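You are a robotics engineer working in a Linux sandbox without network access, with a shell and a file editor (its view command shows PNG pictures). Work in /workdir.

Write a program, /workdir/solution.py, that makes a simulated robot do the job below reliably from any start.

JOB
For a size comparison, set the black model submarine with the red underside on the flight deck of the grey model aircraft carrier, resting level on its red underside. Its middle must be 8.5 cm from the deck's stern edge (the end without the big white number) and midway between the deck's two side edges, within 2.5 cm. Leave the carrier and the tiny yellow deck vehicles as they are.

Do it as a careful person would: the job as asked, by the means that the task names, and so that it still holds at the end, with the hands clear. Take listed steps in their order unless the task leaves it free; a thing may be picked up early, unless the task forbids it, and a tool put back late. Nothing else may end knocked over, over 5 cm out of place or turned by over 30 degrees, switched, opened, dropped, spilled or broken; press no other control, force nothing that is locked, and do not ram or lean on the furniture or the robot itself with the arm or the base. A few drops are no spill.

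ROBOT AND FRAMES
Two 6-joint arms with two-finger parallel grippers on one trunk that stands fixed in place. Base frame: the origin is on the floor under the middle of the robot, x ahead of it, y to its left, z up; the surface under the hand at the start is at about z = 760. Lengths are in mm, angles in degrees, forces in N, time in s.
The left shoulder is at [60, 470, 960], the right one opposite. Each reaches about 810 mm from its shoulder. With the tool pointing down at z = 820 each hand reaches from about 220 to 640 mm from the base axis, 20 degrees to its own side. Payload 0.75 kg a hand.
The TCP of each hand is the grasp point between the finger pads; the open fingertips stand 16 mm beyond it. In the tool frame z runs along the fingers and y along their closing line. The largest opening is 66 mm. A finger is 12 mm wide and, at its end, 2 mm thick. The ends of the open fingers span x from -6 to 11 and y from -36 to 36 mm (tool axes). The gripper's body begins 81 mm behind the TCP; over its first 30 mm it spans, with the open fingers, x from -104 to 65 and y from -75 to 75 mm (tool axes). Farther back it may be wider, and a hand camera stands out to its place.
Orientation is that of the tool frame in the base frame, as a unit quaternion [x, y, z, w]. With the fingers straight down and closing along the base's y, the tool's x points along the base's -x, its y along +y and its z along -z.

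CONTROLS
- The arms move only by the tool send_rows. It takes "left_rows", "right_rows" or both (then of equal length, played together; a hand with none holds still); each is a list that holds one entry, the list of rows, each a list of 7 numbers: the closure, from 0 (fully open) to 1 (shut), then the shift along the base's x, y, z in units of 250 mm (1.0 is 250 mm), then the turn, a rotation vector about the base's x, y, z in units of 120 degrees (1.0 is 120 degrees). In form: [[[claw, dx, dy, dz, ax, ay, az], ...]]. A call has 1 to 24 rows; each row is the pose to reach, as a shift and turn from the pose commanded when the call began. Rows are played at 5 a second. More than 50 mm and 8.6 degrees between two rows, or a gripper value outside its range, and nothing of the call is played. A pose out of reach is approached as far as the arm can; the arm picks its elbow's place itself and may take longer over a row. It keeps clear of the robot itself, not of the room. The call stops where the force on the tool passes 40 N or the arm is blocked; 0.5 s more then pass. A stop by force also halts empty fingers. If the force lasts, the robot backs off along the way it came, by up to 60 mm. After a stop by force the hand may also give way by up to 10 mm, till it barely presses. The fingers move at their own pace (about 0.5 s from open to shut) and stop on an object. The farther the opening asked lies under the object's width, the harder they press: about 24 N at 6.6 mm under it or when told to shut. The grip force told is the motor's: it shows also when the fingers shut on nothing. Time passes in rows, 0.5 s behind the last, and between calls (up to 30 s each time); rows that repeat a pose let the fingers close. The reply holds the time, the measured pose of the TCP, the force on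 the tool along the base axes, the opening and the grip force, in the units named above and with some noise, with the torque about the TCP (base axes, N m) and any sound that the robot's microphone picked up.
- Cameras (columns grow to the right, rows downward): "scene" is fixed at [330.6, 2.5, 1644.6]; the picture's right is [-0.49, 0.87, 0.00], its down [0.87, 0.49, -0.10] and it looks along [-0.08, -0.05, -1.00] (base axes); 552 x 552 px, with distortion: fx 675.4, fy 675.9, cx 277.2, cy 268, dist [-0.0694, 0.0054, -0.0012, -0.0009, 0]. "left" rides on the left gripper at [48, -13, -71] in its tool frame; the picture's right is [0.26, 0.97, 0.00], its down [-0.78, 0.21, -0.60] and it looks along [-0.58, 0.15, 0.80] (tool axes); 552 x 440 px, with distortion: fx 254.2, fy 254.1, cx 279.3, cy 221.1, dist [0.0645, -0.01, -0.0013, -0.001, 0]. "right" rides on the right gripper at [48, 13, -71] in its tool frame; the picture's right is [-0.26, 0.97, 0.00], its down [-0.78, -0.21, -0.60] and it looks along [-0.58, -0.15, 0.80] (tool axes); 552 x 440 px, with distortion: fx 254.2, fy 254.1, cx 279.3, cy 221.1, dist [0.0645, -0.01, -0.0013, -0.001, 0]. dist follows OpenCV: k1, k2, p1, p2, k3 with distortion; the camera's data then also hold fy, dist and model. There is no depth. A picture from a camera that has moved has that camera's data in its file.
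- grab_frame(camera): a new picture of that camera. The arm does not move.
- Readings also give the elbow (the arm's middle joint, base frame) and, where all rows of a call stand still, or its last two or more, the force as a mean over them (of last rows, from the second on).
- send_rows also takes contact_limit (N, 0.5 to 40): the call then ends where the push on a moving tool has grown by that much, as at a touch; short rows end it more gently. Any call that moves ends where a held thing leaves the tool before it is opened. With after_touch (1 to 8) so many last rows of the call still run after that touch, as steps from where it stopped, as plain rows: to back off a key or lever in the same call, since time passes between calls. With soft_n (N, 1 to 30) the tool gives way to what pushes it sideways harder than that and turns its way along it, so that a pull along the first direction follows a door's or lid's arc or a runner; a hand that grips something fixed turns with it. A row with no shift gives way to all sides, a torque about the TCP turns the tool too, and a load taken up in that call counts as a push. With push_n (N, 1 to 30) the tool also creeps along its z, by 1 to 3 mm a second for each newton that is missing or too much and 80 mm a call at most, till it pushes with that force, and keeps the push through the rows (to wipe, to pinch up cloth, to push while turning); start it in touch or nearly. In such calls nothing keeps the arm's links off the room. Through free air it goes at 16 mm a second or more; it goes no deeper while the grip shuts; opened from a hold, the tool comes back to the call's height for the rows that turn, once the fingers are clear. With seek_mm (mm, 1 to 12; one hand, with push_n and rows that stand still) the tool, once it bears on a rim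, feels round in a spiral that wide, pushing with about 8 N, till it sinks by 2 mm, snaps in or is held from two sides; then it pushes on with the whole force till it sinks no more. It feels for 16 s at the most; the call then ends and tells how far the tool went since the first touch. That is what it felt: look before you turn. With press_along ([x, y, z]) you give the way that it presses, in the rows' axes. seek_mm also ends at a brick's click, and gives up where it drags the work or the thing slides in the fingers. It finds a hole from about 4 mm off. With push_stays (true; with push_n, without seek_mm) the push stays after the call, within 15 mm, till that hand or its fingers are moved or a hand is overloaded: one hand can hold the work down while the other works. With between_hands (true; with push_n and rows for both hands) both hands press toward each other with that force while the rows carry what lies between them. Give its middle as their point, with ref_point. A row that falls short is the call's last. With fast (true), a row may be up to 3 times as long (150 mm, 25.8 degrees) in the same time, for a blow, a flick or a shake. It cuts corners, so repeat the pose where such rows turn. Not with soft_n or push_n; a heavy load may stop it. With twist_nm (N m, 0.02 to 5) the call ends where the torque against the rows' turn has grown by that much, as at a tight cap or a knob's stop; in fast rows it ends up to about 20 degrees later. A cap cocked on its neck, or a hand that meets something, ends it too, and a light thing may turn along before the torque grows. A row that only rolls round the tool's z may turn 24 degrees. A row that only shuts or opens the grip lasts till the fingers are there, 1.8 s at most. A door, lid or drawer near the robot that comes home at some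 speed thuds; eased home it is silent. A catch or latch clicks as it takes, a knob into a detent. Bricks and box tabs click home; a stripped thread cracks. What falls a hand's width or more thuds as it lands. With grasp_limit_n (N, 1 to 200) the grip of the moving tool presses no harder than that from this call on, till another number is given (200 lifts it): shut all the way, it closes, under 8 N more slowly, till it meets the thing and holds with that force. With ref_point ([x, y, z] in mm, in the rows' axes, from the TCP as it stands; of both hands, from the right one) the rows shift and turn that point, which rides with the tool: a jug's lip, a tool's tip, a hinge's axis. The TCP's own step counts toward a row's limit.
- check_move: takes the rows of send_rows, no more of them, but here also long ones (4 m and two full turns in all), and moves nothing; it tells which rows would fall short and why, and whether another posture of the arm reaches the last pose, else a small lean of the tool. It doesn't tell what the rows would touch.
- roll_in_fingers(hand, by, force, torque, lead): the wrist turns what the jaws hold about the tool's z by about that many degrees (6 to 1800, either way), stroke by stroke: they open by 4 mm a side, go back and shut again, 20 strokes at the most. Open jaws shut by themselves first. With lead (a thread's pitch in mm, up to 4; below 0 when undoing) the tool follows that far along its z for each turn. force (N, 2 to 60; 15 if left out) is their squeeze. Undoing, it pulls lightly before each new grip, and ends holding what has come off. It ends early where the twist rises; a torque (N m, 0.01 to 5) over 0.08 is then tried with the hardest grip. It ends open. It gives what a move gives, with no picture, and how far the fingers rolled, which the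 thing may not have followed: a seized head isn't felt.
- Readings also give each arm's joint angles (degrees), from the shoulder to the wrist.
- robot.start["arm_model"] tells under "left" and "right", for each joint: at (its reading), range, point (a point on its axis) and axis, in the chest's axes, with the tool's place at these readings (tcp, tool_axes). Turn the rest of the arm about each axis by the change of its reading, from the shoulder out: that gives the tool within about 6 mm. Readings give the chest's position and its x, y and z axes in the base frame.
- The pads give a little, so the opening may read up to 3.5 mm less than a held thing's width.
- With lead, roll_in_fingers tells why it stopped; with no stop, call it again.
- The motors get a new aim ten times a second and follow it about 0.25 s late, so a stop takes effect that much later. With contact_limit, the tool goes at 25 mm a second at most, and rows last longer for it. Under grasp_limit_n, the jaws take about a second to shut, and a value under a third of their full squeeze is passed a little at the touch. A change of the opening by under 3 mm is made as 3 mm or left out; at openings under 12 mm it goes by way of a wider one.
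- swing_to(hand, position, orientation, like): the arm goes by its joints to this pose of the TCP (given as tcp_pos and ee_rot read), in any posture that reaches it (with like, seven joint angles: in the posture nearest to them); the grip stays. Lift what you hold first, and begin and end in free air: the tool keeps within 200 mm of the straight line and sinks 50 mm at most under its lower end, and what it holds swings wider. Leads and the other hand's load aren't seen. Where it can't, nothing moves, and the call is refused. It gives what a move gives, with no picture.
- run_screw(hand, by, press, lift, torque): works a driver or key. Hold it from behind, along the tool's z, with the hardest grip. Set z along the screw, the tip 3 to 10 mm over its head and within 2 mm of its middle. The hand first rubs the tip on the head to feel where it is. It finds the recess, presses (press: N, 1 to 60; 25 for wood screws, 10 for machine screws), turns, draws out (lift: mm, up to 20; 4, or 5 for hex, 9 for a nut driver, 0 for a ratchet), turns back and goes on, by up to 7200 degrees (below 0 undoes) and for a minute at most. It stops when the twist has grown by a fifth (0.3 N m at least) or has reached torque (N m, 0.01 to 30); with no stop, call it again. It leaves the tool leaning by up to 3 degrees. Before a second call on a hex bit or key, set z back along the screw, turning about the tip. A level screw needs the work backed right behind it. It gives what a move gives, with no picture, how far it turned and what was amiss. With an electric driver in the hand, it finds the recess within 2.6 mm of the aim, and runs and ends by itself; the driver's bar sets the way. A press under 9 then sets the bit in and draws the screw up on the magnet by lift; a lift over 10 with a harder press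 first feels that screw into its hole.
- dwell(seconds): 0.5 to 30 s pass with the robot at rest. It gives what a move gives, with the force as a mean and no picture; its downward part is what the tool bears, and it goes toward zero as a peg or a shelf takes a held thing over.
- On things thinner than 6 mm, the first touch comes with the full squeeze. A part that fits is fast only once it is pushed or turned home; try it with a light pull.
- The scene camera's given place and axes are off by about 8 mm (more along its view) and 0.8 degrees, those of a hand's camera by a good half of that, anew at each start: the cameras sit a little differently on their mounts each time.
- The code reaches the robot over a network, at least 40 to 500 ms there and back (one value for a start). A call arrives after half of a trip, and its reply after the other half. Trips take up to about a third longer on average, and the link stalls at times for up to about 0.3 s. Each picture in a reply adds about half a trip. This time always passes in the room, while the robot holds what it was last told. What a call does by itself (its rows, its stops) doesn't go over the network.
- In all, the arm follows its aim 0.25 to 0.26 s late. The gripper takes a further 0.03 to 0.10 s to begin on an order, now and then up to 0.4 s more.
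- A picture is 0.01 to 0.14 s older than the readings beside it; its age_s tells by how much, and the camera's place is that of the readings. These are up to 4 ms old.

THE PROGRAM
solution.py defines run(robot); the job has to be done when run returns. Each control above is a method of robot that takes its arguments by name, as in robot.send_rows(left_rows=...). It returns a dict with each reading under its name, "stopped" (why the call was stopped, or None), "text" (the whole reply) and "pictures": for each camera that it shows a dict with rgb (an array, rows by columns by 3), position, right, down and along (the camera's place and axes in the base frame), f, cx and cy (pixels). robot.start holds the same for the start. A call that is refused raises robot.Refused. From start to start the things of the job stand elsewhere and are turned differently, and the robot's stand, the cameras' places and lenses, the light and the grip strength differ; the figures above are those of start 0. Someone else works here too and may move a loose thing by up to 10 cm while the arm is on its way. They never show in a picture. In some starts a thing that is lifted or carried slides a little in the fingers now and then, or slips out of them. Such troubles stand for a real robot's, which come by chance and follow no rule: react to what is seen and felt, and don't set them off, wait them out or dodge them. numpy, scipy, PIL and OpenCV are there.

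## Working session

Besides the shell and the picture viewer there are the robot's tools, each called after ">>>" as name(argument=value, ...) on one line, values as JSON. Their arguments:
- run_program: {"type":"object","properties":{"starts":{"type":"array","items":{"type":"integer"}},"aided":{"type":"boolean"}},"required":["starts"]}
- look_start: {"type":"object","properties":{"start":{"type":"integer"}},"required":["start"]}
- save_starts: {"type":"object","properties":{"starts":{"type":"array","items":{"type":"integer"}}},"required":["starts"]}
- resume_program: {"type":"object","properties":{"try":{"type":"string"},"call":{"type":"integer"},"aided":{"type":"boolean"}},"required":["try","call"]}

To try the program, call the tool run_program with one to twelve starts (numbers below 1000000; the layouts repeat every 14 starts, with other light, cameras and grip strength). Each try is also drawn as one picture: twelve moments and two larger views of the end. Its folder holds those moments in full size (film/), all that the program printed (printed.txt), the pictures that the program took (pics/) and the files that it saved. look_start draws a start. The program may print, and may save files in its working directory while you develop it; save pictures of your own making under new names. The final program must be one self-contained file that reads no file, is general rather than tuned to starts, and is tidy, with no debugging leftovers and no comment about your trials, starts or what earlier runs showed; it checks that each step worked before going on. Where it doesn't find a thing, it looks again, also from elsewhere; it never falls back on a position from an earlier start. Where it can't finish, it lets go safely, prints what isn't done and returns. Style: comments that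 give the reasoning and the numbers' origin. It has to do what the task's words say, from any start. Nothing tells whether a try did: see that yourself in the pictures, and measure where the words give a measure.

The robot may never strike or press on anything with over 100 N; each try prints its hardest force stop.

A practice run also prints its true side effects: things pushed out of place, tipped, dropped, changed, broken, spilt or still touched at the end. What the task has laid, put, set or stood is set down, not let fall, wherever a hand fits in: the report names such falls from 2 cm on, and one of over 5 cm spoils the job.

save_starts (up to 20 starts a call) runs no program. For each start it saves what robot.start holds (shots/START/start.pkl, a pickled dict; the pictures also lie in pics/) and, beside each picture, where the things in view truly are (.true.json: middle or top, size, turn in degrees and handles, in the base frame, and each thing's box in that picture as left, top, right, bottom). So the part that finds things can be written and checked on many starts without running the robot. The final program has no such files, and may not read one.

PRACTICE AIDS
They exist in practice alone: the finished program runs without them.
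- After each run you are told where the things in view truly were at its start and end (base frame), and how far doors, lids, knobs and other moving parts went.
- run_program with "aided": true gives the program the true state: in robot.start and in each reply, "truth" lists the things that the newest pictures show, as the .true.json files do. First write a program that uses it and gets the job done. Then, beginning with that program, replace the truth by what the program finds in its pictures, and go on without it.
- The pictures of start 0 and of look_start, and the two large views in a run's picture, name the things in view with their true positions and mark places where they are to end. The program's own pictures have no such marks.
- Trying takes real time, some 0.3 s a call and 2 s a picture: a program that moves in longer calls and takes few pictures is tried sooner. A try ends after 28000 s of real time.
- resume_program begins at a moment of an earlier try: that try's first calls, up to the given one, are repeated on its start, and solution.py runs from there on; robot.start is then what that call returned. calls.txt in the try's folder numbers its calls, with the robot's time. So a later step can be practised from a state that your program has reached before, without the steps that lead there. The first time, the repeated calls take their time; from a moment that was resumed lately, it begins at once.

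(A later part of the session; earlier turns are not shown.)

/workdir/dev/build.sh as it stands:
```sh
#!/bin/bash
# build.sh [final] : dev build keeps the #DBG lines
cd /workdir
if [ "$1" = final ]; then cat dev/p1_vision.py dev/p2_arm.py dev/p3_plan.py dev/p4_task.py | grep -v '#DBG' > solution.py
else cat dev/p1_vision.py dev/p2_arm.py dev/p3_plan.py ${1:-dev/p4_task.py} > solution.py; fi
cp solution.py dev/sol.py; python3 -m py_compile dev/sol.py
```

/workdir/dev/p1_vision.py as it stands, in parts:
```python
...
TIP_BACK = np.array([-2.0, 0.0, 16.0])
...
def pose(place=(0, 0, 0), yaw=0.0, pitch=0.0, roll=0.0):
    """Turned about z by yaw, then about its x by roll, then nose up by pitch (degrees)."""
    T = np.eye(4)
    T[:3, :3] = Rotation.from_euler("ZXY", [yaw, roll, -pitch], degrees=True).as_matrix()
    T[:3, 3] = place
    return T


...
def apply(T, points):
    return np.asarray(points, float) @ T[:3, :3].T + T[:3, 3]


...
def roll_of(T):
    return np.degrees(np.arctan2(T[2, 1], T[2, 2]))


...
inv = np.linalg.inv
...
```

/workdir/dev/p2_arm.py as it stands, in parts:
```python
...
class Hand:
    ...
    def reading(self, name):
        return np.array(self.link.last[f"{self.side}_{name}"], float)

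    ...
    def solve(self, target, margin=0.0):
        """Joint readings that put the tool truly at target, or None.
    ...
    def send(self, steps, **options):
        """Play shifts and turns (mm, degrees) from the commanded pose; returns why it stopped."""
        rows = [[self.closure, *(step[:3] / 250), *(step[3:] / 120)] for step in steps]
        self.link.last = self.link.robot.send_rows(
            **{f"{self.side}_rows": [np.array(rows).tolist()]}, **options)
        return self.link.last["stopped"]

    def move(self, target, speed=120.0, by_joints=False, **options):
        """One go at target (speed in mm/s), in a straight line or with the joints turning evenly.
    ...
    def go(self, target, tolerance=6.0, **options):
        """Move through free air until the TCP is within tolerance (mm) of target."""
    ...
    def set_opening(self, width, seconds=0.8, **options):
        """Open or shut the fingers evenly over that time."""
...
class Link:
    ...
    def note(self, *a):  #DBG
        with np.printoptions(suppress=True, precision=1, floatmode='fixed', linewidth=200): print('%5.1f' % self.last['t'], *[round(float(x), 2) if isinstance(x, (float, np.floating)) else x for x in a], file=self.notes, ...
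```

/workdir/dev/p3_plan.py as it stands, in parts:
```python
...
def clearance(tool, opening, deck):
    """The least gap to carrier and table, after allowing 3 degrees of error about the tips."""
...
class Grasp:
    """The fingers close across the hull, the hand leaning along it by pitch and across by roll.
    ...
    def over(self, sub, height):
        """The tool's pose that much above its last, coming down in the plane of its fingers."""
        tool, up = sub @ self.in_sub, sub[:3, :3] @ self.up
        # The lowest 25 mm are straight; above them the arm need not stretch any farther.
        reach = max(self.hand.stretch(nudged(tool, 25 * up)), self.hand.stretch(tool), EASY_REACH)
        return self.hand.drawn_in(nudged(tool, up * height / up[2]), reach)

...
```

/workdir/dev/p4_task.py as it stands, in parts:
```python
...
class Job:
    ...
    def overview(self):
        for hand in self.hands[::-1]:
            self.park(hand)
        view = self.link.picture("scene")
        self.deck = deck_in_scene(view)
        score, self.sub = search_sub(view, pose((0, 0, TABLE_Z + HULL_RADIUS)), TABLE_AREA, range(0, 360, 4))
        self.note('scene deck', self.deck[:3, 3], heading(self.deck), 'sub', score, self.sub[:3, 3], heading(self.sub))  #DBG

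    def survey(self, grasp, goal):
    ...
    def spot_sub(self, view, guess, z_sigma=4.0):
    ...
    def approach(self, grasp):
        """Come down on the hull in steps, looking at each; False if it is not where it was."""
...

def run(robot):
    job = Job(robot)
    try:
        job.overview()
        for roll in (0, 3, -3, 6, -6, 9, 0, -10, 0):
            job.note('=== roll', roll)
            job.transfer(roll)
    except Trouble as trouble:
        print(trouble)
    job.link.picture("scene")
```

```bash
cd /workdir; python3 - <<'E'
s=open('dev/p4_task.py').read()
s=s[:s.index('def run(robot)')]+'''
def run(robot):
    job = Job(robot); note = job.note
    try:
        job.overview()
        hand = job.hands[0]
        g = Grasp(hand, 0, 30, 0, -5, 40, 3)
        job.survey(g, job.goal)
        for _ in range(3):
            g = Grasp(hand, 0, 30, -roll_of(job.sub), -5, 34, 2)
            if job.approach(g): break
        def look():
            job.sub = job.spot_sub(hand.look(), job.sub); return job.sub
        for pitch in (30, 40, 20, 10):
            g = Grasp(hand, 0, pitch, -roll_of(job.sub), -5, 34, 7)
            if min(clearance(g.over(job.sub, h), 34, job.deck) for h in (2, 20, 40)) < 0 or hand.solve(g.over(job.sub, 0)) is None: continue
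            hand.go(g.over(job.sub, 45), speed=40); look()
            hand.go(g.over(job.sub, 20), speed=40); look()
            hand.move(g.over(job.sub, 8), speed=20)
            zs = []
            for k in range(6):
                hand.send([np.array([0, 0, -1.5, 0, 0, 0]), np.array([0, 0, -3., 0, 0, 0]), np.array([0, 0, -3., 0, 0, 0])])
                zs.append(apply(hand.pose, TIP_BACK)[2])
            sub = look()
            note('TOUCH pitch', pitch, np.array(zs) - sub[2, 3] + 9, hand.reading('contact_force'))
            hand.go(g.over(job.sub, 30), speed=40)
        for off, limit in ((2.5, 5), (-2.5, 5), (2.5, None), (-2.5, None), (2, 2), (-2, 2), (0, 5)):
            g = Grasp(hand, 0, 30, -roll_of(job.sub), -5, 34, 2.5)
            hand.set_opening(34)
            hand.go(g.over(job.sub @ pose(roll=-roll_of(job.sub)) @ pose((0, off, 0)) @ pose(roll=roll_of(job.sub)), 25), speed=40); look()
            hand.move(g.over(job.sub @ pose(roll=-roll_of(job.sub)) @ pose((0, off, 0)) @ pose(roll=roll_of(job.sub)), 0), speed=20)
            a = look(); ta = (inv(hand.pose) @ a)[:3, 3]; t0 = job.link.last['t']
            if limit: hand.set_opening(0, 0.2, grasp_limit_n=limit); hand.set_opening(0, 0.6); t0 = job.link.last['t'] - t0; hand.set_opening(0, 0.4, grasp_limit_n=200)
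            else: hand.set_opening(15, 1.6); hand.set_opening(0, 0.2)
            b = look(); tb = (inv(hand.pose) @ b)[:3, 3]
            hand.set_opening(28, 1.0)
            c = look()
            note('CLOSE', off, limit, 't', t0, 'in tool', ta, tb, 'roll', np.array([roll_of(a), roll_of(b), roll_of(c)]))
            hand.set_opening(34)
            hand.go(g.over(job.sub, 30), speed=40)
    except Trouble as trouble:
        print(trouble)
'''
open('dev/e4.py','w').write(s)
E
dev/build.sh dev/e4.py
```

```text
(no output)
```

>>> run_program(starts=[11,7,17], aided=true)

```text
start 11: the program ran to its end; ended at 242 s after 139 calls; force stops 0; side effects: none; picture: runs/009_start11/film.png
truly, at the start (base frame, mm): model submarine middle [336.0, -32.0, 777.0], turned 90.0 degrees; aft flight deck top [512.0, 35.0, 842.0], turned 90.0 degrees; tiny tow tractor middle [511.0, -188.0, 847.0], turned 90.0 degrees; model aircraft carrier middle [514.0, -154.0, 856.0], turned 90.0 degrees; tiny crash crane middle [527.0, -138.0, 852.0], turned 90.0 degrees; tiny tow tractor middle [528.0, -194.0, 847.0], turned 90.0 degrees; tiny fire truck middle [524.0, -222.0, 849.0], turned 90.0 degrees; sprue stub middle [530.0, -202.0, 844.0], turned 90.0 degrees; sprue stub middle [522.0, -232.0, 848.0], turned 90.0 degrees; wooden display base middle [499.0, -169.0, 775.0], turned 90.0 degrees; ship nameplate middle [584.0, -157.0, 786.0], turned 90.0 degrees; tiny wide-winged bomber middle [602.0, -170.0, 788.0], turned 90.0 degrees; tiny swept-wing attack jet middle [605.0, -228.0, 786.0], turned 89.0 degrees; dark runner with a middle pin middle [613.0, -145.0, 765.0], turned 90.0 degrees; history plaque middle [574.0, -311.0, 786.0], turned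 90.0 degrees; tiny mid-size delta jet middle [605.0, -259.0, 786.0], turned 90.0 degrees
truly, at the end (base frame, mm): model submarine middle [328.0, 31.0, 776.0], turned 90.0 degrees; aft flight deck top [512.0, 35.0, 842.0], turned 90.0 degrees; model aircraft carrier middle [514.0, -154.0, 856.0], turned 90.0 degrees; wooden display base middle [499.0, -169.0, 775.0], turned 90.0 degrees; tiny crash crane middle [527.0, -138.0, 852.0], turned 90.0 degrees; short dark pinned offcut middle [613.0, 25.0, 764.0], turned 90.0 degrees; thick dark runner with an end pin middle [619.0, 62.0, 765.0], turned 90.0 degrees; tiny tow tractor middle [511.0, -188.0, 847.0], turned 90.0 degrees; dark T-shaped runner middle [629.0, 45.0, 765.0], turned 90.0 degrees; very thin light sprue rod middle [636.0, 56.0, 764.0], turned 90.0 degrees; tiny tow tractor middle [528.0, -194.0, 847.0], turned 90.0 degrees; long light runner with a short branch middle [642.0, 70.0, 765.0], turned 90.0 degrees; sprue stub middle [530.0, -202.0, 844.0], turned 90.0 degrees; ship nameplate middle [584.0, -157.0, 786.0], turned 90.0 degrees; short thin dark sprue rod middle [652.0, 23.0, 764.0], turned 90.0 degrees; long light runner with a long branch middle [653.0, 64.0, 765.0], turned 90.0 degrees
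truly, parts that move: turntable platter turns from 0 (shut) to 360 (open) degrees: -0 at the start, -0 to -0 on the way, -0 at the end; dial turns from 0 (shut) to 355 (open) degrees: 0 at the start, 0 to 0 on the way, 0 at the end; booklet cover turns from 0 (shut) to 180 (open) degrees: -0 at the start, -0 to -0 on the way, -0 at the end
the left hand cannot reach [307.  46. 810.]

start 7: the program ran to its end; ended at 142 s after 84 calls; force stops 1, the hardest at 40 N; side effects: none; picture: runs/009_start7/film.png
truly, at the start (base frame, mm): model submarine middle [338.0, -88.0, 777.0], turned 90.0 degrees; aft flight deck top [512.0, 35.0, 842.0], turned 90.0 degrees; tiny tow tractor middle [511.0, -188.0, 847.0], turned 90.0 degrees; tiny crash crane middle [527.0, -138.0, 852.0], turned 90.0 degrees; model aircraft carrier middle [514.0, -154.0, 856.0], turned 90.0 degrees; tiny tow tractor middle [528.0, -194.0, 847.0], turned 90.0 degrees; tiny fire truck middle [524.0, -222.0, 849.0], turned 90.0 degrees; sprue stub middle [522.0, -232.0, 848.0], turned 90.0 degrees; wooden display base middle [499.0, -169.0, 775.0], turned 90.0 degrees; ship nameplate middle [584.0, -157.0, 786.0], turned 90.0 degrees; plain light sprue rod middle [621.0, 109.0, 764.0], turned 90.0 degrees; thick dark runner with an end pin middle [619.0, 62.0, 765.0], turned 90.0 degrees; tiny wide-winged bomber middle [602.0, -170.0, 788.0], turned 90.0 degrees; light runner with three pins middle [632.0, 95.0, 765.0], turned 90.0 degrees; dark T-shaped runner middle [629.0, 45.0, 765.0], turned 90.0 degrees; tiny swept-wing attack jet middle [605.0, -228.0, 786.0], turned 89.0 degrees
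truly, at the end (base frame, mm): model submarine middle [338.0, -88.0, 777.0], turned 90.0 degrees; aft flight deck top [512.0, 35.0, 842.0], turned 90.0 degrees; model aircraft carrier middle [514.0, -154.0, 856.0], turned 90.0 degrees; wooden display base middle [499.0, -169.0, 775.0], turned 90.0 degrees; tiny crash crane middle [527.0, -138.0, 852.0], turned 90.0 degrees; tiny fire truck middle [524.0, -222.0, 849.0], turned 90.0 degrees; ship nameplate middle [584.0, -157.0, 786.0], turned 90.0 degrees; tiny wide-winged bomber middle [602.0, -170.0, 788.0], turned 90.0 degrees; dark runner with a middle pin middle [613.0, -145.0, 765.0], turned 90.0 degrees; tiny swept-wing attack jet middle [605.0, -228.0, 786.0], turned 89.0 degrees; sanding stick middle [619.0, -202.0, 761.0], turned 90.0 degrees; plain dark runner middle [627.0, -199.0, 765.0], turned 90.0 degrees; aircraft sprue middle [626.0, -206.0, 778.0], turned 90.0 degrees; tiny folded-wing radar plane middle [645.0, -153.0, 772.0], turned 90.0 degrees; thick dark runner with an end pin middle [619.0, 62.0, 765.0], turned 90.0 degrees; dark T-shaped runner middle [629.0, 45.0, 765.0], turned 90.0 degrees
truly, parts that move: turntable platter turns from 0 (shut) to 360 (open) degrees: -0 at the start, -0 to -0 on the way, -0 at the end; turntable switch slides from 0 (shut) to 10 (open) mm: 0 at the start, 0 to 0 on the way, 0 at the end; booklet cover turns from 0 (shut) to 180 (open) degrees: -0 at the start, -0 to -0 on the way, -0 at the end
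the left hand was stopped: stopped in row 3 (left hand): the force on the tool passed its limit at 40 N (the readings are from after the stop); the commanded pose is now the measured one

start 17: the program ran to its end; ended at 184 s after 105 calls; force stops 0; side effects: none; picture: runs/009_start17/film.png
truly, at the start (base frame, mm): model submarine middle [346.0, 49.0, 777.0], turned 90.0 degrees; aft flight deck top [512.0, 35.0, 842.0], turned 90.0 degrees; tiny tow tractor middle [511.0, -188.0, 847.0], turned 90.0 degrees; model aircraft carrier middle [514.0, -154.0, 856.0], turned 90.0 degrees; tiny crash crane middle [527.0, -138.0, 852.0], turned 90.0 degrees; tiny tow tractor middle [528.0, -194.0, 847.0], turned 90.0 degrees; tiny fire truck middle [524.0, -222.0, 849.0], turned 90.0 degrees; sprue stub middle [530.0, -202.0, 844.0], turned 90.0 degrees; sprue stub middle [522.0, -232.0, 848.0], turned 90.0 degrees; wooden display base middle [499.0, -169.0, 775.0], turned 90.0 degrees; ship nameplate middle [584.0, -157.0, 786.0], turned 90.0 degrees; tiny wide-winged bomber middle [602.0, -170.0, 788.0], turned 90.0 degrees; tiny swept-wing attack jet middle [605.0, -228.0, 786.0], turned 89.0 degrees; dark runner with a middle pin middle [613.0, -145.0, 765.0], turned 90.0 degrees; sprue stub middle [619.0, -82.0, 767.0], turned 90.0 degrees; aircraft sprue middle [626.0, -206.0, 778.0], turned 90.0 degrees
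truly, at the end (base frame, mm): model submarine middle [340.0, 48.0, 777.0], turned 89.0 degrees; aft flight deck top [512.0, 35.0, 842.0], turned 90.0 degrees; model aircraft carrier middle [514.0, -154.0, 856.0], turned 90.0 degrees; short dark pinned offcut middle [613.0, 25.0, 764.0], turned 90.0 degrees; wooden display base middle [499.0, -169.0, 775.0], turned 90.0 degrees; tiny crash crane middle [527.0, -138.0, 852.0], turned 90.0 degrees; thick dark runner with an end pin middle [619.0, 62.0, 765.0], turned 90.0 degrees; dark T-shaped runner middle [629.0, 45.0, 765.0], turned 90.0 degrees; long light runner with a short branch middle [642.0, 70.0, 765.0], turned 90.0 degrees; tiny tow tractor middle [511.0, -188.0, 847.0], turned 90.0 degrees; sprue stub middle [619.0, -82.0, 767.0], turned 90.0 degrees; long light runner with a long branch middle [653.0, 64.0, 765.0], turned 90.0 degrees; short thin dark sprue rod middle [652.0, 23.0, 764.0], turned 90.0 degrees; sprue corner middle [653.0, -13.0, 762.0], turned 90.0 degrees; tiny tow tractor middle [528.0, -194.0, 847.0], turned 90.0 degrees; ship nameplate middle [584.0, -157.0, 786.0], turned 90.0 degrees
truly, parts that move: dial turns from 0 (shut) to 355 (open) degrees: 0 at the start, 0 to 0 on the way, 0 at the end; booklet cover turns from 0 (shut) to 180 (open) degrees: -0 at the start, -0 to -0 on the way, -0 at the end
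the left hand cannot reach [320.  57. 812.]
```

```bash
cd /workdir; for d in runs/009*; do echo $d; grep 'TOUCH\|CLOSE\|camera shift\|offsets' $d/notes.txt | cut -c1-150; done; grep opening runs/009_start11/notes.txt | sed -n 4,10p
```

```text
runs/009_start11
 44.1 camera shift [ 0.6 -0.6 -1.9]
 44.1 offsets [ 1.0  0.1  0.0 -6.6  0.7 -1.1] deck before [ -6.4 -10.9  10.6  -6.4   4.1   2.3] after [ 3.8 11.2 -0.0 -0.6  0.3 -0.1]
 93.2 TOUCH pitch 30 [6.6 4.4 3.1 2.1 2.1 1.9] [-5.1 12.1 19.0]
112.1 TOUCH pitch 40 [8.4 5.8 2.3 2.2 1.9 1.8] [-11.5  16.4  17.9]
135.4 TOUCH pitch 20 [5.3 2.0 1.8 1.9 1.9 2.0] [-5.7 13.8 21.6]
153.7 TOUCH pitch 10 [8.7 5.1 1.7 1.1 1.0 0.9] [-0.3  3.8 17.3]
174.5 CLOSE 2.5 5 t 4.2 in tool [-1.5  0.6 13.1] [-2.1  1.3 13.2] roll [-5.7 -6.5 -8.4]
197.7 CLOSE -2.5 5 t 4.2 in tool [ 0.1 -4.0 13.5] [ 0.6  1.4 13.1] roll [-7.8 17.2 16.9]
217.3 CLOSE 2.5 None t 209.5 in tool [-4.0  3.8 13.9] [-3.7  1.0 13.1] roll [ 16.0 -11.4 -11.2]
239.1 CLOSE -2.5 None t 230.2 in tool [-1.4 -3.9 12.6] [ 0.3  1.2 11.8] roll [-11.0  26.1  25.3]
runs/009_start17
 43.8 camera shift [-4.3 -1.3 -2.1]
 43.8 offsets [-0.2 -0.2 -0.1 -0.7  1.1 -0.0] deck before [-4.1 -7.5 -0.0 -1.1 -0.3  0.4] after [-4.9 -0.1 -0.1 -0.1 -0.2  0.1]
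 77.2 TOUCH pitch 30 [7.6 4.8 1.2 1.3 1.3 1.4] [-8.0 14.0 17.8]
 95.6 TOUCH pitch 40 [6.0 5.4 1.9 1.9 2.0 2.0] [-7.1 12.5 18.2]
118.1 TOUCH pitch 20 [7.5 3.8 1.4 1.4 1.3 1.4] [-7.8 14.0 22.1]
136.6 TOUCH pitch 10 [8.1 5.6 3.0 0.9 0.8 0.8] [-2.9  7.0 16.4]
159.5 CLOSE 2.5 5 t 5.6 in tool [-1.3  3.0 16.3] [ 0.1  0.8 14.6] roll [ -2.1 -22.6 -21.7]
182.2 CLOSE -2.5 5 t 5.0 in tool [-1.2 -4.3 11.0] [ 1.5  1.3 10.3] roll [-21.6   5.0   5.1]
runs/009_start7
 44.7 camera shift [ 2.5 -4.0 -4.8]
 44.7 offsets [-0.3 -0.2 -0.1 -0.3 -0.8  2.7] deck before [-8.1  0.7 -3.3  0.2 -0.4 -3.2] after [-2.4  2.0 -0.1 -0.1 -0.1 -0.1]
 80.8 TOUCH pitch 30 [2.9 2.3 1.4 1.4 1.5 1.6] [-1.2  3.3 15.3]
 99.2 TOUCH pitch 40 [6.7 4.5 1.7 0.9 1.0 0.9] [-9.0 16.8 14.2]
118.5 TOUCH pitch 20 [5.5 2.3 2.3 2.3 2.3 2.3] [-4.6 11.7 20.1]
136.6 TOUCH pitch 10 [4.3 1.4 1.4 1.5 1.5 1.4] [ 3.2 -3.9 18.8]
160.1    opening 34 34.1 0.1 None
168.4    opening 0 17.6 5.1 None
169.9    opening 0 17.6 5.5 None
171.4    opening 0 17.2 20.3 None
174.5    opening 28 28.2 0.0 None
176.7    opening 34 33.0 0.1 None
180.9    opening 34 33.0 0.0 None
```

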